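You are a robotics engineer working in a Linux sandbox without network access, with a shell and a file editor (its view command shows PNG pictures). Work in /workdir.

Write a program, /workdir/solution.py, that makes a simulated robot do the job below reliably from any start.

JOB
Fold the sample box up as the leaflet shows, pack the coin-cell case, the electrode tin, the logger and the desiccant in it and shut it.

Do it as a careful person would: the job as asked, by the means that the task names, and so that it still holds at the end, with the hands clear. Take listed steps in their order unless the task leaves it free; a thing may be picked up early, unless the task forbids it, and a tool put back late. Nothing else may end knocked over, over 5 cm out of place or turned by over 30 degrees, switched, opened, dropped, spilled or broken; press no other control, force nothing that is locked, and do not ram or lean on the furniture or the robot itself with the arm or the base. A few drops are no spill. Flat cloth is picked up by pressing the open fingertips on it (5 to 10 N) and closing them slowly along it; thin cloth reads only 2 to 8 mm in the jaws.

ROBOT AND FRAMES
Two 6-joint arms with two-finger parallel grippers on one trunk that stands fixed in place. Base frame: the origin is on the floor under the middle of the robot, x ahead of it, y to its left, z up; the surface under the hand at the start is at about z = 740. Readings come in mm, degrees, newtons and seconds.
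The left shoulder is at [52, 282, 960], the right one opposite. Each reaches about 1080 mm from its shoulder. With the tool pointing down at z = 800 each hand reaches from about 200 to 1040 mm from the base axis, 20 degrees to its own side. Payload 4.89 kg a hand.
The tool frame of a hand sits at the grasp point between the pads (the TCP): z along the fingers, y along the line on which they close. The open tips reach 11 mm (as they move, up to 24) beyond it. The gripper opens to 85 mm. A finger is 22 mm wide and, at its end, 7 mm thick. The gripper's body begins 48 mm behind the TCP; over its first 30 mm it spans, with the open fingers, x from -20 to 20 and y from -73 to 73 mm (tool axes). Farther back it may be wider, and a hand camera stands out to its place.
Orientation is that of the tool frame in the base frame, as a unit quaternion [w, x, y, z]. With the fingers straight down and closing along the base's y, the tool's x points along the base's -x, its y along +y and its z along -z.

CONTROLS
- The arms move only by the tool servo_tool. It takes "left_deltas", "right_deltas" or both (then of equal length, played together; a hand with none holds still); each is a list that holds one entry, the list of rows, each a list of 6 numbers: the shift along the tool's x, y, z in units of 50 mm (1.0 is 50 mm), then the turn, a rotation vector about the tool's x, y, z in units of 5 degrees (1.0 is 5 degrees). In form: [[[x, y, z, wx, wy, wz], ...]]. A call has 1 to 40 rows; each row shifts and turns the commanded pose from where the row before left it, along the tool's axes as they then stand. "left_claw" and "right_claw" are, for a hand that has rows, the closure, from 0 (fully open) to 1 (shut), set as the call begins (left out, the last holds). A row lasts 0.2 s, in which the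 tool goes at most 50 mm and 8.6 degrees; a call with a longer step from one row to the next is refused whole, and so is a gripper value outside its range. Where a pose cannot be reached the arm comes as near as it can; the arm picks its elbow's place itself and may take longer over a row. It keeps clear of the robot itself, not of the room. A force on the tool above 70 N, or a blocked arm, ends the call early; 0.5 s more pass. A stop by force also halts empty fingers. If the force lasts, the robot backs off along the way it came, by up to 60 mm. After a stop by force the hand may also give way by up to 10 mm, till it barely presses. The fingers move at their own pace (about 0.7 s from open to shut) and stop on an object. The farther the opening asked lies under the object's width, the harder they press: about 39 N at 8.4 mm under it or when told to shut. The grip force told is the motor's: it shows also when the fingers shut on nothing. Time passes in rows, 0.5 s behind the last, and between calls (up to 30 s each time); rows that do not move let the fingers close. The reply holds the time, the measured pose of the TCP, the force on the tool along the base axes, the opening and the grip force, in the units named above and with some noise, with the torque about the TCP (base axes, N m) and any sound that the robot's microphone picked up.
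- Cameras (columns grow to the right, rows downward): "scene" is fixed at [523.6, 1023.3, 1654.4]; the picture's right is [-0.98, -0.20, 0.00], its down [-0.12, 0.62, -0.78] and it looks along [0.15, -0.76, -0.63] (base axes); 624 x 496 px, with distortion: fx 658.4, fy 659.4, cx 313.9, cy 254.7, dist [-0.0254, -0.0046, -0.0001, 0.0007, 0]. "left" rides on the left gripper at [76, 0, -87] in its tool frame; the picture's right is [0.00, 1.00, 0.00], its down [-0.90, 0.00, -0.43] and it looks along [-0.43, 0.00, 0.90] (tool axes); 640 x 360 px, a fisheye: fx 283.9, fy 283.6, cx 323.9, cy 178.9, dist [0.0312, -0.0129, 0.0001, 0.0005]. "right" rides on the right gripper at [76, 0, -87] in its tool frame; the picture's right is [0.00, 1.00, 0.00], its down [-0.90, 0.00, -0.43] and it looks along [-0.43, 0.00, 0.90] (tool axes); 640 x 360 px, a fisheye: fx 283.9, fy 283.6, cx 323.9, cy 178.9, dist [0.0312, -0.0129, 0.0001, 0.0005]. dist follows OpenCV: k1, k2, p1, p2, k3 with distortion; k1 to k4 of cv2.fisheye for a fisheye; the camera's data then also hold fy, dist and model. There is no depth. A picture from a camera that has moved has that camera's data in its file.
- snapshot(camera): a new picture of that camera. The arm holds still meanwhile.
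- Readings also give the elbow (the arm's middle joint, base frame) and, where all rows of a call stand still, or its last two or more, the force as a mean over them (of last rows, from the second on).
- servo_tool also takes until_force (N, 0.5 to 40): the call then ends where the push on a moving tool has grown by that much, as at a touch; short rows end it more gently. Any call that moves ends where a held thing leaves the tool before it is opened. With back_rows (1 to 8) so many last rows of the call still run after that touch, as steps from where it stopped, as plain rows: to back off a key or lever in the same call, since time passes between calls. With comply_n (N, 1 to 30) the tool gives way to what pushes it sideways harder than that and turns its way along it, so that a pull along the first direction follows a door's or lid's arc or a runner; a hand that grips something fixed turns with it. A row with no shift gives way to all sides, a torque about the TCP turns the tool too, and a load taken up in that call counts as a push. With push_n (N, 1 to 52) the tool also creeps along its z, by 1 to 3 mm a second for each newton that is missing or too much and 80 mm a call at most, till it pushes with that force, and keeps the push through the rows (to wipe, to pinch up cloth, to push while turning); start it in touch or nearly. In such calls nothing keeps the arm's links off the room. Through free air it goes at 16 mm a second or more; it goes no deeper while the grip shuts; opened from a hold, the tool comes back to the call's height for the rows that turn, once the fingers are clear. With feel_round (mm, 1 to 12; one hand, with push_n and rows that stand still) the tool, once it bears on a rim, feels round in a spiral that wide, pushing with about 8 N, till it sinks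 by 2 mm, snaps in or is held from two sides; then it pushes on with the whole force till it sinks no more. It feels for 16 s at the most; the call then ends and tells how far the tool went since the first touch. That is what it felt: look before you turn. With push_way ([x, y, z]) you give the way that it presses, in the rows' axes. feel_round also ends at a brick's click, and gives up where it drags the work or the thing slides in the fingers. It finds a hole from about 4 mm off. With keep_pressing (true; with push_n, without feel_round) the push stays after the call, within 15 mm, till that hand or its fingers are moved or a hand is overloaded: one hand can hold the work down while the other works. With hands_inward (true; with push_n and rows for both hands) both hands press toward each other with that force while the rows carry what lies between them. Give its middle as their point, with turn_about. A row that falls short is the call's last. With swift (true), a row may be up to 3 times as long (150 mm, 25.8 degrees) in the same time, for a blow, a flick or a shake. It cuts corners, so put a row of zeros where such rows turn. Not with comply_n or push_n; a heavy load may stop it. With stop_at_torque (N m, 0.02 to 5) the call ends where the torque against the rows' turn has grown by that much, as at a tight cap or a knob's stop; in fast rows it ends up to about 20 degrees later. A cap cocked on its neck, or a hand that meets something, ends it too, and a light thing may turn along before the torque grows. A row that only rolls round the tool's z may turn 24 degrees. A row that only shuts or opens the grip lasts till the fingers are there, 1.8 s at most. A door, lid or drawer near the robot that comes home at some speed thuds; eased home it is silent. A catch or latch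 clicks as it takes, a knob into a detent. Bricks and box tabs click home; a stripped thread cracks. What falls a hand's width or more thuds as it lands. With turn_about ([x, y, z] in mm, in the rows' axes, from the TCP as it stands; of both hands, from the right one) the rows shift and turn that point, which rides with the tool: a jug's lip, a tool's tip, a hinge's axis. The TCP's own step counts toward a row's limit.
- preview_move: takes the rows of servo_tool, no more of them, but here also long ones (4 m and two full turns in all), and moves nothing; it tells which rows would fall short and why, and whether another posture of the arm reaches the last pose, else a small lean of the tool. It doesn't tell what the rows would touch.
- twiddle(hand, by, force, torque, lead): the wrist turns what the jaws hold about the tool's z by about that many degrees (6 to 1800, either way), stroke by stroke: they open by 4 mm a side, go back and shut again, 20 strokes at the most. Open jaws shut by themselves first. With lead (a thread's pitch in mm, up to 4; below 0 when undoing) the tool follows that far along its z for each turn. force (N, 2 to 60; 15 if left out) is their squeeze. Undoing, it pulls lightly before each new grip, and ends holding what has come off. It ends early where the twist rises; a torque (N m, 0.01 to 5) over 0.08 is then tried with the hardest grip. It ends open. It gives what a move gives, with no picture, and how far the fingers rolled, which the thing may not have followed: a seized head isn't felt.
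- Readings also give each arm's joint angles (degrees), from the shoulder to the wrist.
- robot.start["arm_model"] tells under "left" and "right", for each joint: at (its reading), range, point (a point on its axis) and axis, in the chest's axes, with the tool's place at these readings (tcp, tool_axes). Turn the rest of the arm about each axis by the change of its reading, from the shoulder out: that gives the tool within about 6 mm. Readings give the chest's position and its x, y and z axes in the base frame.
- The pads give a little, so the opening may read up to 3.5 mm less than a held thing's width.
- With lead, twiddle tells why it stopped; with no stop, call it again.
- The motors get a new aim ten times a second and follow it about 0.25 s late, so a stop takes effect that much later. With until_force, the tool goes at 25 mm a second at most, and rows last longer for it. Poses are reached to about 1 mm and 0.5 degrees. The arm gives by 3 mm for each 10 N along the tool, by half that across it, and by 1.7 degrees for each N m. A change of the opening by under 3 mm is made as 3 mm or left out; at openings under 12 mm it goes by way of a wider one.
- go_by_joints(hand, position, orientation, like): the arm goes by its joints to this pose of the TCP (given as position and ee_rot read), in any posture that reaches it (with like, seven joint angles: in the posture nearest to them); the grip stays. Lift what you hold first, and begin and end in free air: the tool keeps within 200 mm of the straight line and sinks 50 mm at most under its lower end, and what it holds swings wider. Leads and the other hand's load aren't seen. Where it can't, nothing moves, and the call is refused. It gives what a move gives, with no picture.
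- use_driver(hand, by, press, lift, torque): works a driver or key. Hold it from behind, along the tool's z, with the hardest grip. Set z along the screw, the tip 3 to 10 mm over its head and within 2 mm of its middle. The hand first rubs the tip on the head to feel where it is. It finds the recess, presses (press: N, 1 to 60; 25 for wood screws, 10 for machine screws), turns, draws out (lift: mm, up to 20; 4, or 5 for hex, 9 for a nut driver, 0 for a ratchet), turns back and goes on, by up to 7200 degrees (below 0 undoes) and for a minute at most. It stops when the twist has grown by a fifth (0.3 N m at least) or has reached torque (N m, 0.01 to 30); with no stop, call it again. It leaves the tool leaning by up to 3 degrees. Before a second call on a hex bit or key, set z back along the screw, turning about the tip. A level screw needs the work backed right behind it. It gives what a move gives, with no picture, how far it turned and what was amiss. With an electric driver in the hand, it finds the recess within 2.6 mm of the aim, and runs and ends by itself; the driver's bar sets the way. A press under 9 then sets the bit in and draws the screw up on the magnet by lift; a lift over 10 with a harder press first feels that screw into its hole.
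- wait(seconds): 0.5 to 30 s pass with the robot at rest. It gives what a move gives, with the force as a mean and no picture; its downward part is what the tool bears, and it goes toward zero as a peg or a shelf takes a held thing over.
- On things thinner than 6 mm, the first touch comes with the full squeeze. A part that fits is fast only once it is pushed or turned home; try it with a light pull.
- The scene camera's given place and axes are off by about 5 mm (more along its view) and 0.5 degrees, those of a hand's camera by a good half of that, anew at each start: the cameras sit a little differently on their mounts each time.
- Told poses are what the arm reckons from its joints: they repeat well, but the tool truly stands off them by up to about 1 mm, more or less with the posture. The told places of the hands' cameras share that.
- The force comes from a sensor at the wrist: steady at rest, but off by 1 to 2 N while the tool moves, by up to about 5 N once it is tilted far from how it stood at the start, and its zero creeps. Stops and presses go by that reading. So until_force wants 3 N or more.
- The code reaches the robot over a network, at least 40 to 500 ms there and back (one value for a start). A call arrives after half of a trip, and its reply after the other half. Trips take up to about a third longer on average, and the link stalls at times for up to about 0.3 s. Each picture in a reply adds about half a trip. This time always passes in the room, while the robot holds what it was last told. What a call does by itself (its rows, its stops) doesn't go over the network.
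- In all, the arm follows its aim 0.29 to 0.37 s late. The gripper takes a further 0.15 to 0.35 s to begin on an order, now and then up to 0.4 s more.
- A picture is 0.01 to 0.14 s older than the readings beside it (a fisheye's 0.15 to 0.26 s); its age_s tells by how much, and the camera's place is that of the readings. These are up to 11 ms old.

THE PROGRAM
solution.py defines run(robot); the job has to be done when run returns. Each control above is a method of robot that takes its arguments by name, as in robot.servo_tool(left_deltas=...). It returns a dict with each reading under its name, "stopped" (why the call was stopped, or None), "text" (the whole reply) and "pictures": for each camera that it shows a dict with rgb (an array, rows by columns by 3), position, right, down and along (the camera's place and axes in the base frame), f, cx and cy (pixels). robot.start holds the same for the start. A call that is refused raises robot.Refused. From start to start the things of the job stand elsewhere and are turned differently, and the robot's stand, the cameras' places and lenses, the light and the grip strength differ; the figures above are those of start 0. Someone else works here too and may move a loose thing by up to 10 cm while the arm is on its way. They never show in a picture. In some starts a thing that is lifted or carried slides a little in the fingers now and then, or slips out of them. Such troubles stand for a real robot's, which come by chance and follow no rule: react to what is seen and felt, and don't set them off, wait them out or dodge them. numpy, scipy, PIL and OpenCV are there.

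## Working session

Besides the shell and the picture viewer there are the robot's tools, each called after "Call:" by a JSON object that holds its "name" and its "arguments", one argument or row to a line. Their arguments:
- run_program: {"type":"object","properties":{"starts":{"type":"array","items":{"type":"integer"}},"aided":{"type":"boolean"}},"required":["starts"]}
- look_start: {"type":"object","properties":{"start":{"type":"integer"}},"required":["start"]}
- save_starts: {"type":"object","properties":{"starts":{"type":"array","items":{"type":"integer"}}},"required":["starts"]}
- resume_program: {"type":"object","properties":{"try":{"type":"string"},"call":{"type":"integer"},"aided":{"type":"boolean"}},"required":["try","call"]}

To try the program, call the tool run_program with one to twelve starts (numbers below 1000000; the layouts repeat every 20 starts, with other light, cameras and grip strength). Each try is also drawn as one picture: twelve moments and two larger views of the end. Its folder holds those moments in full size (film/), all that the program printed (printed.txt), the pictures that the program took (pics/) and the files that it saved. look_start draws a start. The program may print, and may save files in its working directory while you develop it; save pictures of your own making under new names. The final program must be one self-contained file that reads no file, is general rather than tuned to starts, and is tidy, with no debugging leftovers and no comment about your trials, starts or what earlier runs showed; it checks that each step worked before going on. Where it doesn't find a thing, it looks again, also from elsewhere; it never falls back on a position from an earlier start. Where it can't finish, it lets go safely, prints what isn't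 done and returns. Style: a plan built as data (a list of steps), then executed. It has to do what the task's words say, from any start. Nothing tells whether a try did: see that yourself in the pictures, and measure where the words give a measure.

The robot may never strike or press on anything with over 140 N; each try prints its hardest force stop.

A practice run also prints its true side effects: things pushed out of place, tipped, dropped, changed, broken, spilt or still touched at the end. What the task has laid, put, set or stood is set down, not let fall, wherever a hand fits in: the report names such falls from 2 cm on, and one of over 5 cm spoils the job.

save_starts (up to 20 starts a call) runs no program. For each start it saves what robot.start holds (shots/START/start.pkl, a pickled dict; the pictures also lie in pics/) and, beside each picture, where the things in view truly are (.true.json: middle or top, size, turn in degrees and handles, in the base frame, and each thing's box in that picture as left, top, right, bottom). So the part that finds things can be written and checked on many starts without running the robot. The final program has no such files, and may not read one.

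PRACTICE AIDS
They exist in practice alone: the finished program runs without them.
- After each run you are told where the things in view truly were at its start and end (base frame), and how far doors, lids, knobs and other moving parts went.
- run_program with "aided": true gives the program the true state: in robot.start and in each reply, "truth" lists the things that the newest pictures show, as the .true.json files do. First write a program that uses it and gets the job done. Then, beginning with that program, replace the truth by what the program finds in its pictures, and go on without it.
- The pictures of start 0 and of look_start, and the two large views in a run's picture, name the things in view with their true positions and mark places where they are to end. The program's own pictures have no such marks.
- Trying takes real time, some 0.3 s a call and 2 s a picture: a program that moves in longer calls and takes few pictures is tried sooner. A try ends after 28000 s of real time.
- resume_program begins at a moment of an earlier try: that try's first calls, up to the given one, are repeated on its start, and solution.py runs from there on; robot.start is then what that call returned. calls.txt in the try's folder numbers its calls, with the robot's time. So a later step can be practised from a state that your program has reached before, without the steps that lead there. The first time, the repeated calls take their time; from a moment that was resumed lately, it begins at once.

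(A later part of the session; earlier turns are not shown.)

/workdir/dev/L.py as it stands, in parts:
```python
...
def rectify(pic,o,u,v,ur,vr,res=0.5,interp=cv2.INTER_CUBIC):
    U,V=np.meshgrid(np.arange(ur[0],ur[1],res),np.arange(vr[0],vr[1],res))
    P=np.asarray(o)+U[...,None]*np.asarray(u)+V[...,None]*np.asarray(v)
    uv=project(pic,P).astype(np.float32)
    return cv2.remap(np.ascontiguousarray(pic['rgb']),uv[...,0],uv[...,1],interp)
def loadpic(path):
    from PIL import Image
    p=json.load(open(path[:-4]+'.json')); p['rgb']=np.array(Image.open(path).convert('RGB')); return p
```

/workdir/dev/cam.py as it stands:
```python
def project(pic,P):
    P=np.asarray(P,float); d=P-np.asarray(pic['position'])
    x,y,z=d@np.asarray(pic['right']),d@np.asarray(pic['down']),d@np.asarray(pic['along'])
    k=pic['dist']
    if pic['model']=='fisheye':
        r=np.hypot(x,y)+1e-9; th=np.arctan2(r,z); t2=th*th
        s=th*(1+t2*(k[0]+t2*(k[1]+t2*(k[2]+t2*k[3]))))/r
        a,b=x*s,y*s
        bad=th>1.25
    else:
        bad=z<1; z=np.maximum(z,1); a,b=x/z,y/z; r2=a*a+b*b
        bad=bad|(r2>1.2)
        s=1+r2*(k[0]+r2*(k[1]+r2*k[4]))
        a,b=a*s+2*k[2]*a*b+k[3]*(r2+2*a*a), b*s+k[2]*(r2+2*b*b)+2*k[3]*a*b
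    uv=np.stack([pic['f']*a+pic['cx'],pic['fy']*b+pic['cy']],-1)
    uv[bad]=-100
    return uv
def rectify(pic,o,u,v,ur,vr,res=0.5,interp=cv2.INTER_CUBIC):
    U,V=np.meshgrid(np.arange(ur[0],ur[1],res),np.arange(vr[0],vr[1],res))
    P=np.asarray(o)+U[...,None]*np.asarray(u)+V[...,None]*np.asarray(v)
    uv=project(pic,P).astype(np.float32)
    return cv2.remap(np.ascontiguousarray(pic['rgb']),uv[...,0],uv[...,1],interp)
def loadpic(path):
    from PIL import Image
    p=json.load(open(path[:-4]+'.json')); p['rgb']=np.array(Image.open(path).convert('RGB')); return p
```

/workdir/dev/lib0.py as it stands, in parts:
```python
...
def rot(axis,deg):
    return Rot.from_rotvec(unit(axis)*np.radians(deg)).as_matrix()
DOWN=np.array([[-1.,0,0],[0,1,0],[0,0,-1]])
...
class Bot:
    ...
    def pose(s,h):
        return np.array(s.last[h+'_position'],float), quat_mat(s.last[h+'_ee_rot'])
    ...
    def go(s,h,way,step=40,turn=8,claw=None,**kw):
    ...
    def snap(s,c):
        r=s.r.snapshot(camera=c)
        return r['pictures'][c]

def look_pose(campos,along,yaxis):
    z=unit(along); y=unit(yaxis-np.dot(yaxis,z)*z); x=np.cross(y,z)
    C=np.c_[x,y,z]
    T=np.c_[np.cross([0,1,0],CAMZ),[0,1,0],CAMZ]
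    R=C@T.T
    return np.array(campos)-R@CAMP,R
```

View /workdir/pics/leaf.png

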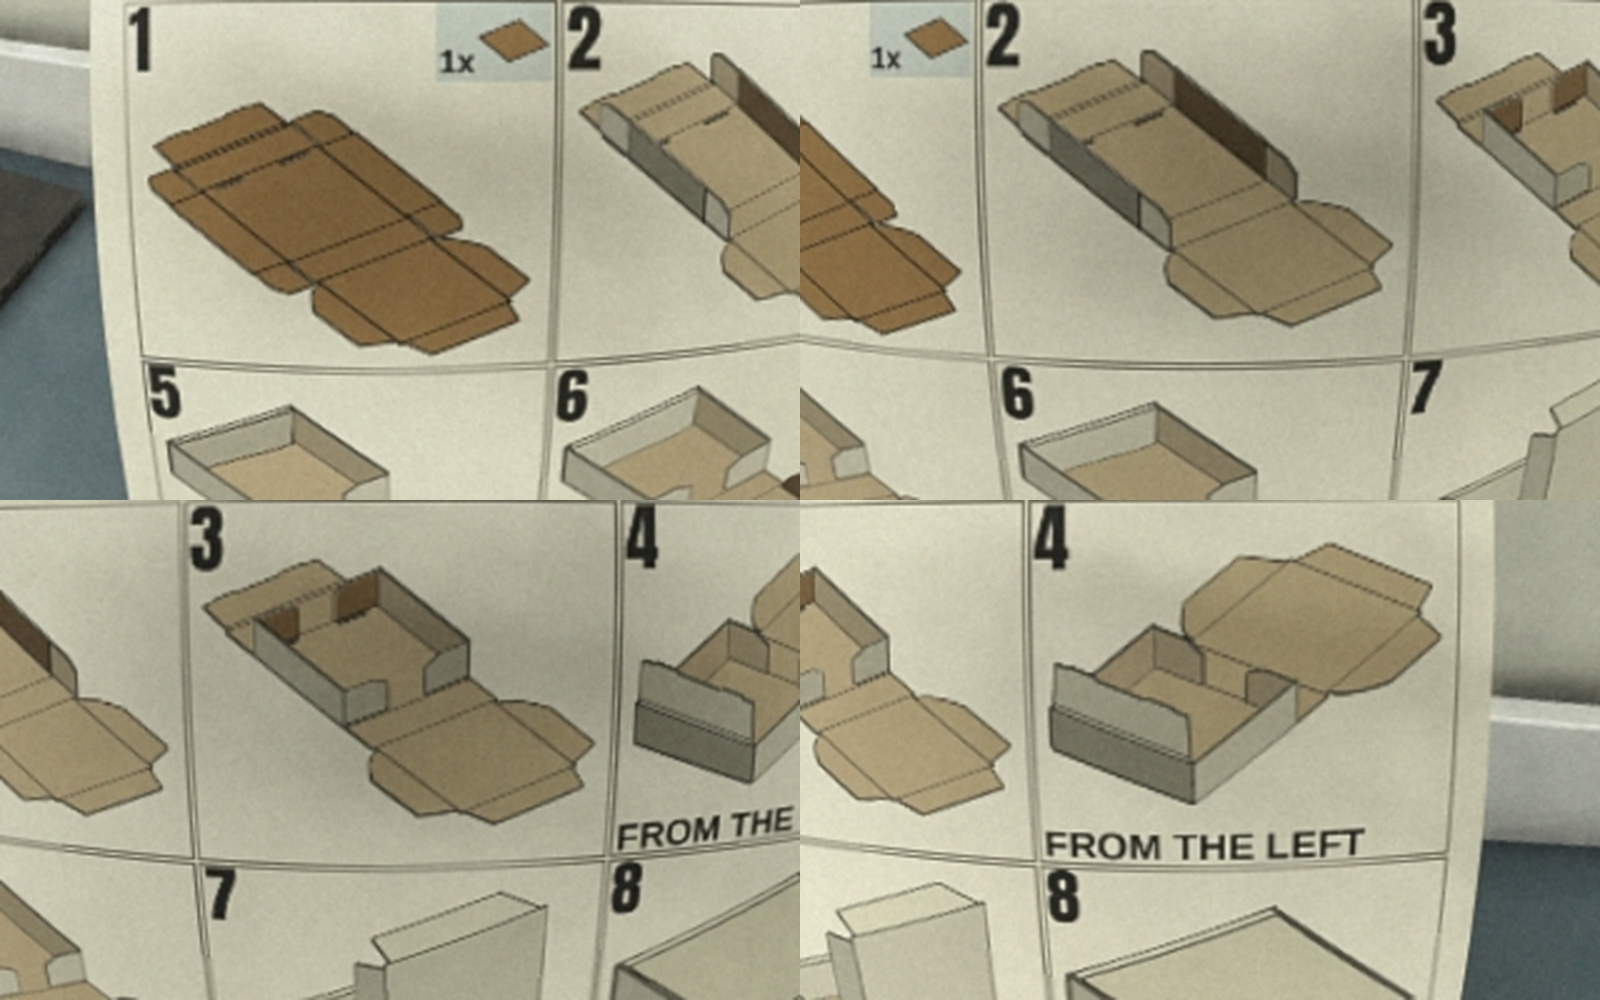

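View /workdir/pics/blank1.png

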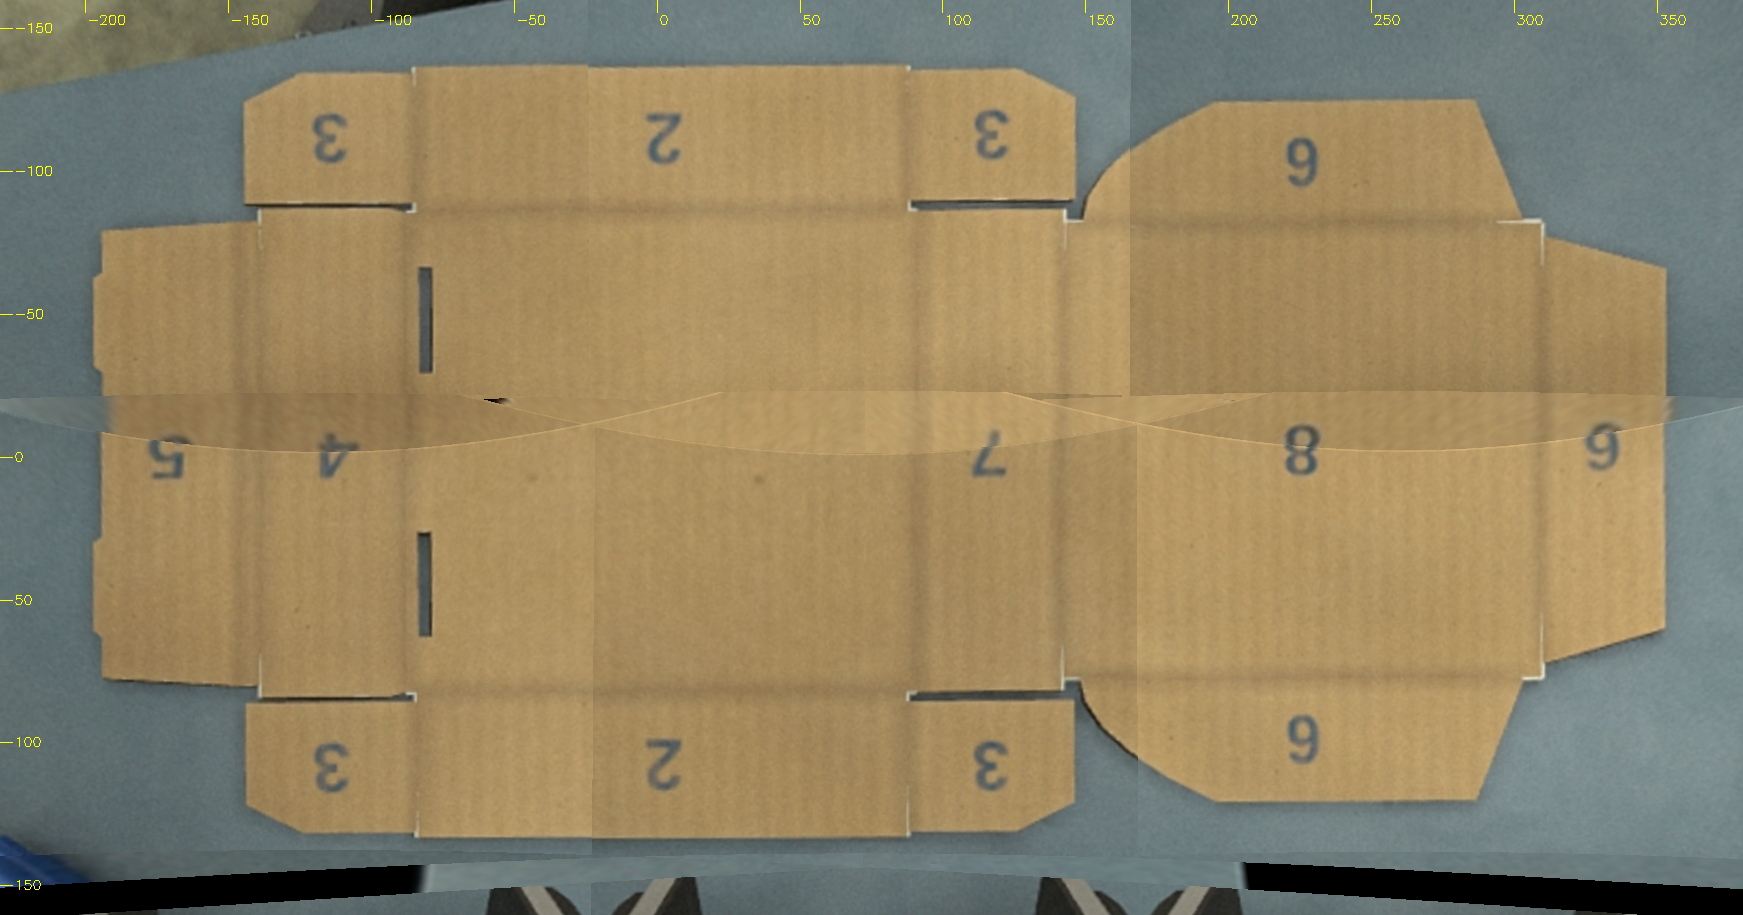

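```bash
cd /workdir/dev && cat > t2.py <<'EOF'
def show(b,h,tag=''):
    p,R=b.pose(h); print(tag,h,p.round(1),'F',b.last[h+'_contact_force'],'T',b.last[h+'_torque'],'gap',b.last[h+'_finger_gap'],'t',b.last['time'],b.last['stopped'])
def ang(r):
    return {t['name'][11:]:t['now'] for t in r['truth'] if 'now' in t}
def run(robot):
    b=Bot(robot)
    print(type(robot.start['truth']), ang(robot.start))
    Z=[0]*6
    b.go('right',[(np.array([560,-260,800.]),DOWN)],claw=1)
    b.go('right',[(np.array([500,-260,775.]),DOWN)])
    b.last=robot.servo_tool(right_deltas=[[[0,0,0.02,0,0,0]]*25],until_force=4); show(b,'right','touch'); print(b.last['text'])
    for i in range(2):
        b.last=robot.servo_tool(right_deltas=[[Z]*3]); show(b,'right','zero')
    for i in range(4):
        b.last=robot.servo_tool(right_deltas=[[[0,0,0.02,0,0,0],Z,Z]]); show(b,'right','+1')
    b.last=robot.wait(seconds=1); show(b,'right','wait')
    for i in range(2):
        b.last=robot.servo_tool(right_deltas=[[Z]*3]); show(b,'right','zero')
    b.last=robot.servo_tool(left_deltas=[[[0,0,0.2,0,0,0],Z,Z]]); show(b,'right','left moved')
    for i in range(7):
        b.last=robot.servo_tool(right_deltas=[[[0,0,-0.02,0,0,0],Z,Z]]); show(b,'right','-1')
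    b.go('right',[(np.array([500,-260,800.]),DOWN)])
    b.go('right',[(np.array([500,-200,850.]),DOWN)])
    for i in range(3):
        b.last=robot.servo_tool(right_deltas=[[Z]*3]); show(b,'right','zero')
    b.go('right',[(np.array([550,-100,900.]),DOWN)])
    for i in range(3):
        b.last=robot.servo_tool(right_deltas=[[Z]*3]); show(b,'right','zero')
    # side views of the right hand by the left camera
    b.go('right',[(np.array([550,-100,900.]),DOWN@rot([0,0,1],90))])
    p,R=look_pose([550,180,960],[0,-1,0],np.array([-1.,0,0]))
    b.go('left',[(p,R)]); b.snap('left')
    b.go('right',[(np.array([550,-100,900.]),DOWN@rot([0,0,1],90))],claw=0.5)
    b.last=robot.wait(seconds=1); b.snap('left'); show(b,'right')
    b.go('right',[(np.array([550,-100,900.]),DOWN@rot([0,0,1],90))],claw=0)
    b.last=robot.wait(seconds=1); b.snap('left'); show(b,'right')
    b.go('right',[(np.array([550,-100,900.]),DOWN)],claw=1); b.snap('left')
EOF
cat lib0.py t2.py > ../solution.py
```

```text
(no output)
```

Call:
{"name": "run_program", "arguments": {
  "starts": [12],
  "aided": true
}}

```text
start 12: the program ran to its end; ended at 60 s after 40 calls; force stops 0; side effects: none; picture: runs/004_start12/film.png
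truly, at the start (base frame, mm): sample box middle [535.0, -12.0, 741.0], turned -1.0 degrees; coin-cell case middle [697.0, -307.0, 748.0], turned 79.0 degrees; sample box inside top [535.0, -10.0, 743.0], turned -1.0 degrees; electrode tin middle [610.0, -288.0, 749.0], turned 47.0 degrees; logger middle [853.0, 273.0, 748.0], turned 90.0 degrees; desiccant middle [751.0, 183.0, 748.0], turned 65.0 degrees; sample box right front ear middle [644.0, -128.0, 741.0], turned to -0.0 degrees (shut 90.0, open 0.0); sample box right lid wing middle [637.0, 215.0, 741.0], turned to 0.0 degrees (shut 90.0, open 0.0); sample box inner wall middle [534.0, -184.0, 741.0], turned to -0.0 degrees (shut 90.0, open 0.0); sample box lid middle [537.0, 213.0, 741.0], turned to 0.0 degrees (shut 90.0, open 0.0); sample box right back ear middle [646.0, 102.0, 741.0], turned to 0.0 degrees (shut 90.0, open 0.0); sample box wall top middle [534.0, -155.0, 741.0], turned to -0.0 degrees (shut 90.0, open 0.0); sample box back wall middle [536.0, 103.0, 741.0], turned to -0.0 degrees (shut 90.0, open 0.0); sample box lid flap middle [538.0, 318.0, 741.0], turned to 0.0 degrees (shut 90.0, open 0.0); sample box front wall middle [534.0, -126.0, 741.0], turned to -0.0 degrees (shut 90.0, open 0.0); sample box left lid wing middle [438.0, 217.0, 741.0], turned to 0.0 degrees (shut 90.0, open 0.0)
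truly, at the end (base frame, mm): sample box middle [535.0, -12.0, 741.0], turned -1.0 degrees; coin-cell case middle [697.0, -307.0, 748.0], turned 79.0 degrees; sample box inside top [535.0, -10.0, 743.0], turned -1.0 degrees; electrode tin middle [563.0, -355.0, 749.0], turned 49.0 degrees; logger middle [853.0, 273.0, 748.0], turned 90.0 degrees; desiccant middle [751.0, 183.0, 748.0], turned 65.0 degrees; sample box front wall middle [534.0, -126.0, 741.0], turned to -0.0 degrees (shut 90.0, open 0.0); sample box wall top middle [534.0, -155.0, 741.0], turned to -0.0 degrees (shut 90.0, open 0.0); sample box inner wall middle [534.0, -184.0, 741.0], turned to -0.0 degrees (shut 90.0, open 0.0); sample box right front ear middle [644.0, -128.0, 741.0], turned to -0.0 degrees (shut 90.0, open 0.0); sample box back wall middle [536.0, 103.0, 741.0], turned to -0.0 degrees (shut 90.0, open 0.0); sample box left front ear middle [425.0, -126.0, 741.0], turned to -0.0 degrees (shut 90.0, open 0.0); sample box right side middle [645.0, -13.0, 741.0], turned to 0.0 degrees (shut 90.0, open 0.0); sample box right back ear middle [646.0, 102.0, 741.0], turned to 0.0 degrees (shut 90.0, open 0.0); sample box left side middle [426.0, -11.0, 741.0], turned to -0.0 degrees (shut 90.0, open 0.0); sample box left back ear middle [427.0, 104.0, 741.0], turned to 0.0 degrees (shut 90.0, open 0.0)
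truly, parts that move: sample box right front ear turns from 90 (shut) to 0 (open) degrees: -0 at the start, -0 to -0 on the way, -0 at the end; sample box right lid wing turns from 90 (shut) to 0 (open) degrees: 0 at the start, 0 to 0 on the way, 0 at the end; sample box inner wall turns from 90 (shut) to 0 (open) degrees: -0 at the start, -0 to -0 on the way, -0 at the end; sample box lid turns from 90 (shut) to 0 (open) degrees: 0 at the start, 0 to 0 on the way, 0 at the end; sample box right back ear turns from 90 (shut) to 0 (open) degrees: 0 at the start, 0 to 0 on the way, 0 at the end; sample box wall top turns from 90 (shut) to 0 (open) degrees: -0 at the start, -0 to -0 on the way, -0 at the end; sample box back wall turns from 90 (shut) to 0 (open) degrees: -0 at the start, -0 to -0 on the way, -0 at the end; sample box lid flap turns from 90 (shut) to 0 (open) degrees: 0 at the start, 0 to 0 on the way, 0 at the end
 gap 0.0 t 16.5 None
zero right [ 500.3 -260.   763.8] F [-2.7, 0.2, 10.2] T [-0.12, 0.03, 0.0] gap 0.0 t 17.9 None
zero right [ 500.3 -260.   763.8] F [-2.9, 0.1, 10.1] T [-0.11, -0.01, 0.0] gap 0.0 t 19.3 None
left moved right [ 500.3 -260.   763.8] F [-2.9, 0.1, 10.1] T [-0.1, 0.0, -0.01] gap 0.0 t 20.6 None
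-1 right [ 500.4 -260.   763.8] F [-2.4, 0.3, 7.4] T [-0.1, -0.04, 0.0] gap 0.0 t 22.0 None
-1 right [ 500.4 -260.   763.8] F [-1.4, 0.4, 4.6] T [-0.1, -0.01, -0.01] gap 0.0 t 23.3 None
-1 right [ 500.4 -260.   763.9] F [-0.6, 0.7, 2.1] T [-0.13, -0.01, 0.0] gap 0.0 t 24.8 None
-1 right [ 500.4 -260.   763.9] F [0.2, 1.0, -0.8] T [-0.15, 0.02, 0.0] gap 0.0 t 26.1 None
-1 right [ 500.5 -260.2  765.1] F [-0.5, 0.1, -1.0] T [-0.02, -0.08, 0.0] gap 0.0 t 27.5 None
-1 right [ 500.5 -260.   766.2] F [-0.3, -0.5, -0.7] T [0.07, -0.04, 0.0] gap 0.0 t 28.8 None
-1 right [ 500.6 -260.   767.1] F [0.1, -0.1, -0.8] T [0.0, 0.02, 0.0] gap 0.0 t 30.2 None
right pos [ 499.3 -259.9  800. ] err [-0.7  0.1  0. ] ang 0.2 F [-0.9, -0.1, -0.7] gap 0.0 t 31.1 None
right pos [ 499.9 -200.1  849.9] err [-0.1 -0.1 -0.1] ang 0.3 F [0.6, -0.7, -2.1] gap 0.0 t 32.3 None
zero right [ 500.  -200.3  850. ] F [0.5, -0.8, -1.3] T [0.12, 0.06, 0.0] gap 0.0 t 33.6 None
zero right [ 500.  -200.3  850. ] F [0.6, -0.8, -1.3] T [0.11, 0.08, 0.0] gap 0.0 t 35.0 None
zero right [ 500.  -200.3  850. ] F [0.8, -0.6, -1.2] T [0.08, 0.1, -0.01] gap 0.0 t 36.4 None
right pos [550.3 -99.7 899.5] err [ 0.3  0.3 -0.5] ang 0.3 F [-0.7, -0.4, -1.0] gap 0.0 t 38.0 None
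zero right [550.3 -99.7 899.7] F [-0.6, 0.1, -0.7] T [-0.02, -0.1, 0.0] gap 0.0 t 39.3 None
zero right [550.3 -99.7 899.6] F [-0.8, 0.0, -0.7] T [0.0, -0.13, 0.0] gap 0.0 t 40.7 None
zero right [550.3 -99.7 899.6] F [-0.6, -0.2, -0.7] T [0.01, -0.11, 0.0] gap 0.0 t 42.0 None
right pos [550.1 -99.7 899.4] err [ 0.1  0.3 -0.6] ang 0.5 F [0.2, 0.0, -0.7] gap 0.0 t 45.2 None
left pos [550.6  69.5 928.8] err [0.6 0.7 0. ] ang 0.3 F [-2.1, 0.9, -1.6] gap 85.2 t 49.5 None
right pos [550.3 -99.7 900.1] err [0.3 0.3 0.1] ang 0.4 F [0.0, -0.4, -1.0] gap 42.3 t 51.3 None
 right [550.3 -99.7 900.1] F [0.2, -0.1, -1.0] T [0.0, 0.03, 0.0] gap 42.3 t 53.0 None
right pos [ 550.  -101.   900.3] err [ 0.  -1.   0.3] ang 0.2 F [0.1, -0.1, -0.3] gap 85.2 t 54.8 None
 right [ 550.  -100.9  900.3] F [0.2, -0.2, -0.1] T [0.02, 0.03, -0.01] gap 85.2 t 56.4 None
right pos [550.1 -99.  899.9] err [ 0.1  1.  -0.1] ang 0.3 F [0.6, -0.4, -1.2] gap 0.0 t 59.7 None
```

```bash
cd /workdir/runs/004_start12; grep -v -E "^(left_|right_|chest)" printed.txt | head -20; python3 -c "
from PIL import Image
import glob
f=sorted(glob.glob('pics/*left.png'))
print(f)
W=Image.new('RGB',(1600,900))
for i,k in enumerate(f[-4:]):
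    W.paste(Image.open(k).rotate(180).resize((800,450),Image.LANCZOS),((i%2)*800,(i//2)*450))
W.save('/workdir/pics/a.png')
"
```

```text
<class 'list'> {'right front ear': -0.0, 'right lid wing': 0.0, 'inner wall': -0.0, 'lid': 0.0, 'right back ear': 0.0, 'wall top': -0.0, 'back wall': -0.0, 'lid flap': 0.0, 'front wall': -0.0, 'left lid wing': 0.0}
right pos [ 559.5 -259.9  800.1] err [-0.5  0.1  0.1] ang 0.3 F [0.1, 0.4, -0.5] gap 0.0 t 2.1 None
right pos [ 500.4 -259.8  775.4] err [0.4 0.2 0.4] ang 0.3 F [0.1, -0.1, -0.9] gap 0.0 t 3.3 None
touch right [ 500.4 -260.   763.9] F [0.3, 0.6, -0.4] T [-0.07, 0.01, 0.0] gap 0.0 t 6.8 stopped in row 15 (right hand): the force on the tool changed by as much as was asked; the commanded pose now lies on the row's line, as far along as the tool got
time: 6.8
right joints allow a turn about the tool's z of: [170.0, -170.0]
stopped in row 15 (right hand): the force on the tool changed by as much as was asked; the commanded pose now lies on the row's line, as far along as the tool got
zero right [ 500.4 -260.   763.9] F [0.2, 0.9, -0.5] T [-0.13, 0.03, 0.01] gap 0.0 t 8.2 None
zero right [ 500.4 -260.   763.9] F [0.0, 0.8, -0.4] T [-0.12, -0.01, 0.0] gap 0.0 t 9.5 None
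+1 right [ 500.4 -260.   763.9] F [-0.8, 0.5, 2.1] T [-0.1, -0.03, 0.01] gap 0.0 t 10.9 None
+1 right [ 500.4 -260.   763.8] F [-1.8, 0.4, 4.8] T [-0.11, -0.05, 0.01] gap 0.0 t 12.2 None
+1 right [ 500.3 -260.   763.8] F [-2.2, 0.3, 7.5] T [-0.12, 0.0, -0.01] gap 0.0 t 13.6 None
+1 right [ 500.3 -260.   763.8] F [-3.0, 0.4, 10.2] T [-0.15, 0.0, 0.01] gap 0.0 t 14.9 None
wait right [ 500.3 -260.   763.8] F [-3.2, 0.3, 10.1] T [-0.14, -0.04, -0.01] gap 0.0 t 16.5 None
zero right [ 500.3 -260.   763.8] F [-2.7, 0.2, 10.2] T [-0.12, 0.03, 0.0] gap 0.0 t 17.9 None
zero right [ 500.3 -260.   763.8] F [-2.9, 0.1, 10.1] T [-0.11, -0.01, 0.0] gap 0.0 t 19.3 None
left moved right [ 500.3 -260.   763.8] F [-2.9, 0.1, 10.1] T [-0.1, 0.0, -0.01] gap 0.0 t 20.6 None
-1 right [ 500.4 -260.   763.8] F [-2.4, 0.3, 7.4] T [-0.1, -0.04, 0.0] gap 0.0 t 22.0 None
-1 right [ 500.4 -260.   763.8] F [-1.4, 0.4, 4.6] T [-0.1, -0.01, -0.01] gap 0.0 t 23.3 None
-1 right [ 500.4 -260.   763.9] F [-0.6, 0.7, 2.1] T [-0.13, -0.01, 0.0] gap 0.0 t 24.8 None
['pics/000_left.png', 'pics/040_left.png', 'pics/043_left.png', 'pics/047_left.png', 'pics/049_left.png']
```

View /workdir/pics/a.png

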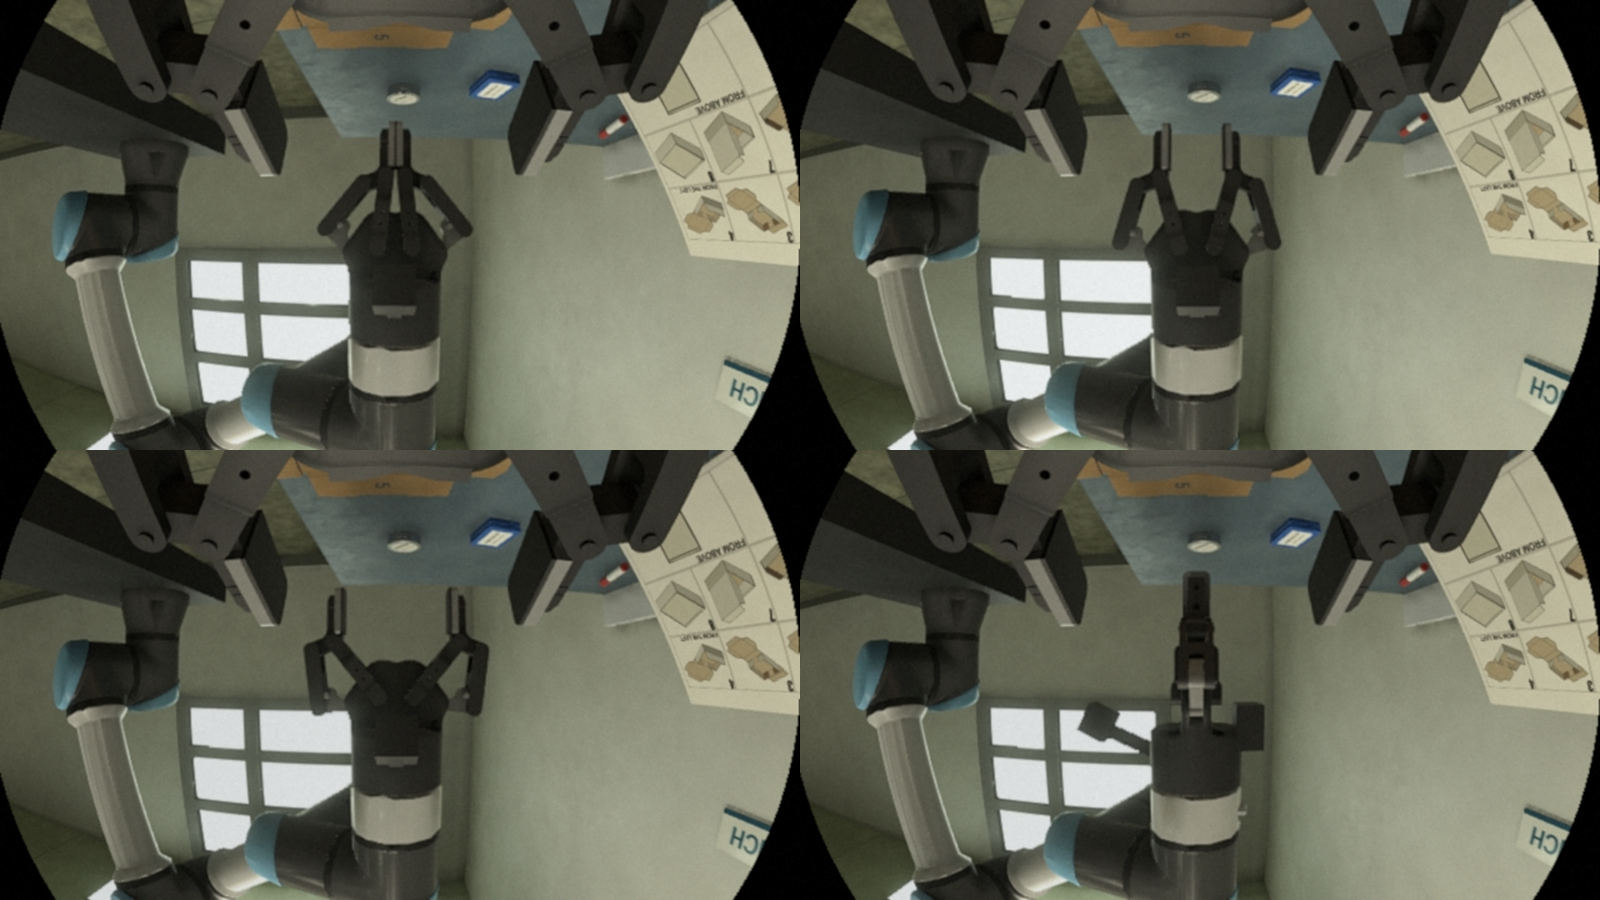

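```bash
cd /workdir/dev; cat >> cam.py <<'EOF'
def grid(im,ur,vr,res,st=50,full=False):
    im=im.copy(); H,W=im.shape[:2]
    ov=im.copy()
    for x in range(int(np.ceil(ur[0]/st))*st,ur[1],st):
        c=int((x-ur[0])/res); cv2.line(ov,(c,0),(c,H if full else 12),(255,255,0),1); cv2.putText(im,str(x),(c+2,24),0,0.4,(255,0,0),1)
    for x in range(int(np.ceil(vr[0]/st))*st,vr[1],st):
        c=int((x-vr[0])/res); cv2.line(ov,(0,c),(W if full else 12,c),(255,255,0),1); cv2.putText(im,str(x),(2,c-2),0,0.4,(255,0,0),1)
    return cv2.addWeighted(im,0.7,ov,0.3,0)
EOF
cat lib0.py cam.py > L.py; python3 -c "
from L import *
import glob
from PIL import Image
f=sorted(glob.glob('../runs/004_start12/pics/*left.png'))[1:]
ims=[]
for k,ur in zip(f,[(-80,80),(-80,80),(-80,80),(-80,120)]):
    vr=(-160,40)
    im=rectify(loadpic(k),[550.2,-99.7,899.8],[1,0,0] if ur[1]==80 else [-1,0,0],[0,0,-1],ur,vr,0.4)
    im=(255*(im/255.)**0.6).astype(np.uint8)
    ims.append(grid(im,ur,vr,0.4,20,True))
Image.fromarray(np.hstack(ims)).save('../pics/a.png')
"
```

```text
(no output)
```

View /workdir/pics/a.png

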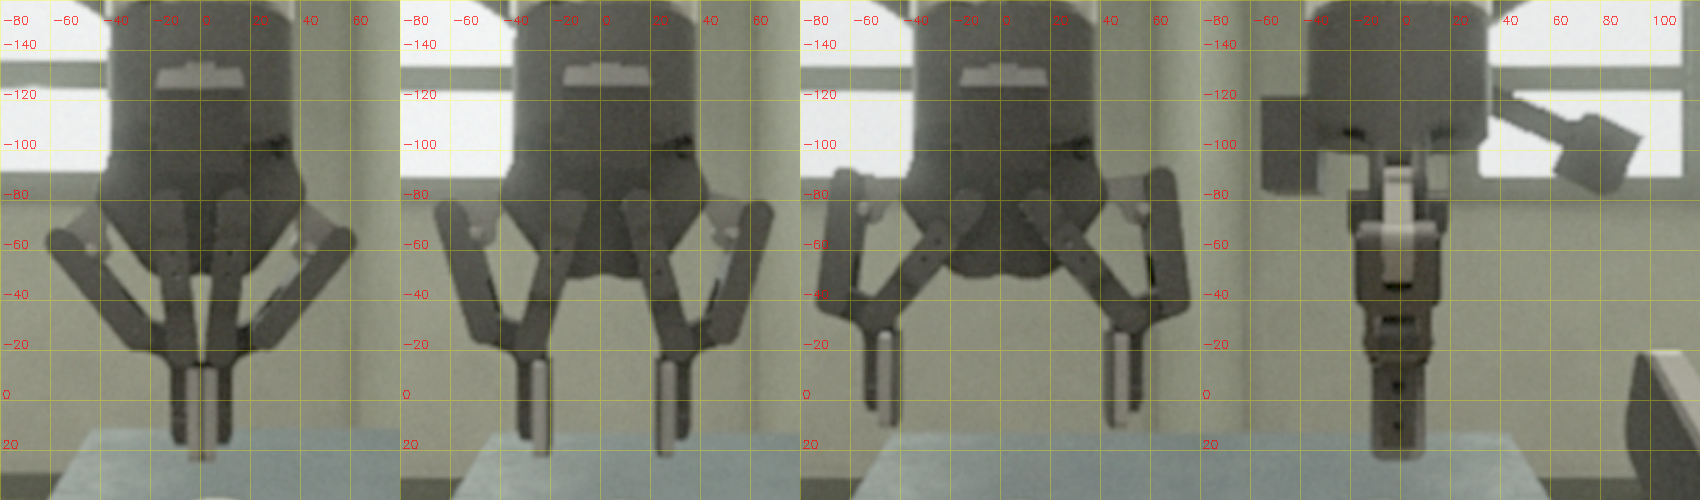

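```bash
cd /workdir/dev && cat > lib1.py <<'EOF'
import numpy as np, cv2, pickle, json
from scipy.spatial.transform import Rotation as Rot

def unit(v):
    v=np.asarray(v,float); return v/np.linalg.norm(v)
def quat_mat(q):
    return Rot.from_quat([q[1],q[2],q[3],q[0]]).as_matrix()
def mat_quat(R):
    q=Rot.from_matrix(R).as_quat(); return [float(q[3]),float(q[0]),float(q[1]),float(q[2])]
def rot(axis,deg):
    return Rot.from_rotvec(unit(axis)*np.radians(deg)).as_matrix()
def sind(a): return np.sin(np.radians(a))
def cosd(a): return np.cos(np.radians(a))
DOWN=np.array([[-1.,0,0],[0,1,0],[0,0,-1]])
CAMP=np.array([76.,0,-87]); CAMZ=unit([-0.43,0,0.9028])
EX,EY,EZ=np.eye(3)
TIP=23.8
def ori(cam,lean=0,toward=0):
    """tool down, its camera on the side of azimuth cam, then leaned by lean with the wrist toward azimuth toward"""
    return rot([-sind(toward),cosd(toward),0],lean)@rot(EZ,cam-180)@DOWN
SHORT={'right side':'RS','left side':'LS','right front ear':'RFE','left front ear':'LFE','right back ear':'RBE','left back ear':'LBE','front wall':'FW','wall top':'WT','inner wall':'IW','back wall':'BW','lid':'LID','lid flap':'FL','right lid wing':'RW','left lid wing':'LW'}
class Bot:
    def __init__(s,robot):
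        s.r=robot; s.last=robot.start
        s.o=np.zeros(3); s.B=np.eye(3); s.cmd={}
        for h in ('left','right'): s.sync(h)
    def sync(s,h):
        p,R=s.meas(h); F=R.T@np.array(s.last[h+'_contact_force'])
        if np.linalg.norm(F)>3: p=p-R@(F*np.array([.15,.15,.36]))
        s.cmd[h]=(p,R)
    def frame(s,o,yaw):
        s.o=np.array([o[0],o[1],740.]); s.B=rot(EZ,yaw)
    def true_frame(s):
        for t in s.last['truth']:
            if t['name']=='sample box': s.frame(t['centre'],t['yaw']); return t
    def meas(s,h):
        return np.array(s.last[h+'_position'],float), quat_mat(s.last[h+'_ee_rot'])
    def world(s,tip,Q):
        R=s.B@Q; return s.o+s.B@np.asarray(tip,float)-R[:,2]*TIP,R
    def local(s,p,R):
        return s.B.T@(p+R[:,2]*TIP-s.o), s.B.T@R
    def tip(s,h): return s.local(*s.meas(h))[0]
    def aim(s,h): return s.local(*s.cmd[h])
    def path(s,h,way,step,turn):
        t,Q=s.aim(h); out=[]
        for w in way:
            u=np.array(w[0],float); P=w[1] if w[1] is not None else Q
            st=w[2] if len(w)>2 else step
            rv=Rot.from_matrix(Q.T@P).as_rotvec()
            n=max(1,int(np.ceil(max(np.linalg.norm(u-t)/st,np.degrees(np.linalg.norm(rv))/turn)-1e-6)))
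            for i in range(1,n+1): out.append(s.world(t+(u-t)*i/n,Q@Rot.from_rotvec(rv*i/n).as_matrix()))
            t,Q=u,P
        return out
    def go(s,tag='',step=40,turn=8,left=None,right=None,**kw):
        paths={h:s.path(h,w,step,turn) for h,w in (('left',left),('right',right)) if w}
        n=max(len(p) for p in paths.values())
        for h in paths: paths[h]+= [paths[h][-1]]*(n-len(paths[h]))
        for k in range(0,n,40):
            a={}
            for h in paths:
                rows=[]; p,R=s.cmd[h]
                for q,Q in paths[h][k:k+40]:
                    rows.append([float(x) for x in np.r_[R.T@(q-p)/50,np.degrees(Rot.from_matrix(R.T@Q).as_rotvec())/5]]); p,R=q,Q
                a[h+'_deltas']=[rows]; s.cmd[h]=(p,R)
            s.last=s.r.servo_tool(**a,**kw)
            if s.last['stopped']:
                for h in paths: s.sync(h)
                break
        if tag is not None: s.show(tag,list(paths))
        return s.last
    def show(s,tag,hs=('left','right')):
        o=tag
        for h in hs:
            e=s.tip(h)-s.aim(h)[0]; a=np.degrees(np.linalg.norm(Rot.from_matrix(s.meas(h)[1].T@s.cmd[h][1]).as_rotvec()))
            o+=' |%s %s'%(h[0],s.tip(h).round(1))+(' e%s a%.1f'%(e.round(1),a) if np.linalg.norm(e)>1.5 or a>1.5 else '')+' F%s'%(s.B.T@np.array(s.last[h+'_contact_force'])).round(1)
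        st=s.last['stopped']
        if st and 'as much as was asked' in st: st='touch'
        extra=[l for l in s.last['text'].split('\n') if not l.startswith(('time','left_','right_','chest','left joints','right joints','stopped'))]
        print(o,st or '',*extra)
    def angles(s,tag=''):
        o=tag+' '
        for t in s.last.get('truth',[]):
            if 'now' in t and abs(t['now'])>0.4: o+='%s=%.0f '%(SHORT[t['name'][11:]],t['now'])
            if t['name']=='sample box':
                o+='box%s y%.0f t%s '%((s.B.T@(np.array(t['centre'])-s.o)).round(0),(t['yaw']-np.degrees(np.arctan2(s.B[1,0],s.B[0,0]))+180)%360-180,t['tilt'])
        print('   ',o)
    def snap(s,c,tag=None):
        s.last=s.r.snapshot(camera=c)
        if tag is not None: s.angles(tag)
        return s.last['pictures'][c]
np.set_printoptions(suppress=True)
EOF
cat > t3.py <<'EOF'
def run(robot):
    b=Bot(robot); b.frame([535,-12],-1)
    QH=ori(90,25,90); QF=ori(180)
    b.go('over',left=[((-20,55,60),QH),((-20,55,15),None)],right=[((150,-50,60),QF),((150,-50,8),None)],left_claw=1,right_claw=1)
    b.go('hold',left=[((-20,55,0),None)],step=2,until_force=4)
    t,Q=b.aim('left'); b.go('press',left=[(t-[0,0,5],None)],step=2)
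    b.go('table',right=[((150,-50,-3),None)],step=2,until_force=3)
    z0=b.tip('right')[2]
    b.go('off',right=[((141+7,-50,z0+0.4),None)],step=2)
    b.go('edge',right=[((130,-50,z0+0.4),None)],step=1,until_force=4)
    x0=b.tip('right')[0]
    r=x0-7-84-1.2
    b.go('bite',right=[((84+7+r,-50,z0+0.4),None)],step=1)
    b.snap('right','')
    for a0,a1 in ((0,10),(10,25),(25,45)):
        b.go('arc%d'%a1,right=[((84+7+r*cosd(a),-50,z0+0.4+r*sind(a)),None) for a in np.arange(a0+2.5,a1+.1,2.5)])
        b.angles('nosnap'); b.snap('right','')
    b.go('away',right=[((160,-50,30),None)],step=10); b.snap('right','')
    robot.wait(seconds=5); b.snap('right','later'); b.snap('scene','')
EOF
cat lib1.py t3.py > ../solution.py
```

```text
(no output)
```

Call:
{"name": "run_program", "arguments": {
  "starts": [12],
  "aided": true
}}

```text
start 12: the program ran to its end; ended at 27 s after 19 calls; force stops 0; side effects: none; picture: runs/005_start12/film.png
truly, at the start (base frame, mm): sample box middle [535.0, -12.0, 741.0], turned -1.0 degrees; coin-cell case middle [697.0, -307.0, 748.0], turned 79.0 degrees; sample box inside top [535.0, -10.0, 743.0], turned -1.0 degrees; electrode tin middle [610.0, -288.0, 749.0], turned 47.0 degrees; logger middle [853.0, 273.0, 748.0], turned 90.0 degrees; desiccant middle [751.0, 183.0, 748.0], turned 65.0 degrees; sample box right front ear middle [644.0, -128.0, 741.0], turned to -0.0 degrees (shut 90.0, open 0.0); sample box right lid wing middle [637.0, 215.0, 741.0], turned to 0.0 degrees (shut 90.0, open 0.0); sample box inner wall middle [534.0, -184.0, 741.0], turned to -0.0 degrees (shut 90.0, open 0.0); sample box lid middle [537.0, 213.0, 741.0], turned to 0.0 degrees (shut 90.0, open 0.0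); sample box right back ear middle [646.0, 102.0, 741.0], turned to 0.0 degrees (shut 90.0, open 0.0); sample box wall top middle [534.0, -155.0, 741.0], turned to -0.0 degrees (shut 90.0, open 0.0); sample box back wall middle [536.0, 103.0, 741.0], turned to -0.0 degrees (shut 90.0, open 0.0); sample box lid flap middle [538.0, 318.0, 741.0], turned to 0.0 degrees (shut 90.0, open 0.0); sample box front wall middle [534.0, -126.0, 741.0], turned to -0.0 degrees (shut 90.0, open 0.0); sample box left lid wing middle [438.0, 217.0, 741.0], turned to 0.0 degrees (shut 90.0, open 0.0)
truly, at the end (base frame, mm): sample box middle [532.0, -11.0, 741.0], turned -1.0 degrees; coin-cell case middle [697.0, -307.0, 748.0], turned 79.0 degrees; sample box inside top [532.0, -9.0, 743.0], turned -1.0 degrees; electrode tin middle [610.0, -288.0, 749.0], turned 47.0 degrees; logger middle [853.0, 273.0, 748.0], turned 90.0 degrees; desiccant middle [751.0, 183.0, 748.0], turned 65.0 degrees; sample box back wall middle [535.0, 104.0, 742.0], turned to 0.0 degrees (shut 90.0, open 0.0); sample box right side middle [642.0, -14.0, 742.0], turned to 0.0 degrees (shut 90.0, open 0.0); sample box right front ear middle [639.0, -129.0, 742.0], turned to 0.0 degrees (shut 90.0, open 0.0); sample box left back ear middle [426.0, 106.0, 742.0], turned to 0.0 degrees (shut 90.0, open 0.0); sample box left side middle [423.0, -8.0, 742.0], turned to 0.0 degrees (shut 90.0, open 0.0); sample box right back ear middle [644.0, 100.0, 742.0], turned to 0.0 degrees (shut 90.0, open 0.0); sample box lid middle [538.0, 213.0, 742.0], turned to -0.0 degrees (shut 90.0, open 0.0); sample box front wall middle [529.0, -126.0, 742.0], turned to 0.0 degrees (shut 90.0, open 0.0); sample box left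 lid wing middle [438.0, 219.0, 742.0], turned to 0.0 degrees (shut 90.0, open 0.0); sample box wall top middle [529.0, -155.0, 742.0], turned to -0.0 degrees (shut 90.0, open 0.0)
truly, parts that move: sample box right front ear turns from 90 (shut) to 0 (open) degrees: -0 at the start, -0 to -0 on the way, 0 at the end; sample box right lid wing turns from 90 (shut) to 0 (open) degrees: 0 at the start, 0 to 0 on the way, 0 at the end; sample box inner wall turns from 90 (shut) to 0 (open) degrees: -0 at the start, -0 to -0 on the way, -0 at the end; sample box lid turns from 90 (shut) to 0 (open) degrees: 0 at the start, 0 to 0 on the way, -0 at the end; sample box right back ear turns from 90 (shut) to 0 (open) degrees: 0 at the start, 0 to 0 on the way, 0 at the end; sample box wall top turns from 90 (shut) to 0 (open) degrees: -0 at the start, -0 to -0 on the way, -0 at the end; sample box back wall turns from 90 (shut) to 0 (open) degrees: -0 at the start, -0 to -0 on the way, 0 at the end; sample box lid flap turns from 90 (shut) to 0 (open) degrees: 0 at the start, 0 to 0 on the way, 0 at the end
over |l [-20.3  55.4  15.1] F[-1.1  1.   1.4] |r [150.5 -50.    8.6] F[ 1.1  0.1 -0.2] 
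hold |l [-19.8  55.2   7.9] F[-0.7  0.2  1.2] touch
press |l [-19.8  55.3   7.6] e[-0.1  0.1  4.7] a0.1 F[-3.5  0.9 13. ] 
table |r [149.7 -49.9   0.3] F[-0.5  0.4 -0.3] touch
off |r [148.5 -49.7   0.1] F[-0.7 -0.5 -0.7] 
edge |r [145.  -50.    0.4] F[ 0.6 -0.6 -0.4] touch
bite |r [143.5 -50.1   0.2] F[ 0.1  0.4 -1. ] 
     box[-3.  1.  1.] y0 t0 
arc10 |r [143.6 -50.1  10.2] F[ 0.7  0.5 -0.8] 
    nosnap box[-3.  1.  1.] y0 t0 
     box[-3.  1.  1.] y0 t0 
arc25 |r [139.1 -50.   23.2] F[ 0.2  0.  -1.1] 
    nosnap box[-3.  1.  1.] y0 t0 
     box[-3.  1.  1.] y0 t0 
arc45 |r [128.3 -49.8  37.9] F[ 0.8 -0.3 -0.6] 
    nosnap box[-3.  1.  1.] y0 t0 
     box[-3.  1.  1.] y0 t0 
away |r [160.6 -49.8  30.3] F[-0.3 -0.3 -0.4] 
     box[-3.  1.  1.] y0 t0 
    later box[-3.  1.  1.] y0 t0 
     box[-3.  1.  1.] y0 t0
```

```bash
cd /workdir/dev && cat > t3.py <<'EOF'
def run(robot):
    b=Bot(robot); b.frame([535,-12],-1)
    QH=ori(90,25,90); QF=ori(180)
    b.go('over',left=[((-20,45,60),QH),((-20,45,10),None)],right=[((155,-40,60),QF),((155,-40,8),None)],left_claw=0,right_claw=1)
    b.go('hold',left=[((-20,45,-15),None)],step=2,until_force=4)
    t,Q=b.aim('left'); b.go('press',left=[(t-[0,0,8],None)],step=2)
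    b.go('table',right=[((155,-40,-3),None)],step=2,until_force=3)
    z0=b.tip('right')[2]
    b.go('off',right=[((149,-40,z0+0.4),None)],step=2)
    b.go('edge',right=[((130,-40,z0+0.4),None)],step=1,until_force=3)
    x0=b.tip('right')[0]
    r=x0-11-84-1.2
    b.go('bite',right=[((84+11+r,-40,z0+0.4),None)],step=1)
    b.snap('right','')
    for a0,a1 in ((0,10),(10,25),(25,45)):
        b.go('arc%d'%a1,right=[((84+11+r*cosd(a),-40,z0+0.4+r*sind(a)),None) for a in np.arange(a0+2.5,a1+.1,2.5)])
        b.angles('nosnap'); b.snap('right','')
    b.go('away',right=[((160,-40,30),None)],step=10); b.snap('right','')
    robot.wait(seconds=5); b.snap('right','later'); b.snap('scene','')
EOF
cat lib1.py t3.py > ../solution.py
```

```text
(no output)
```

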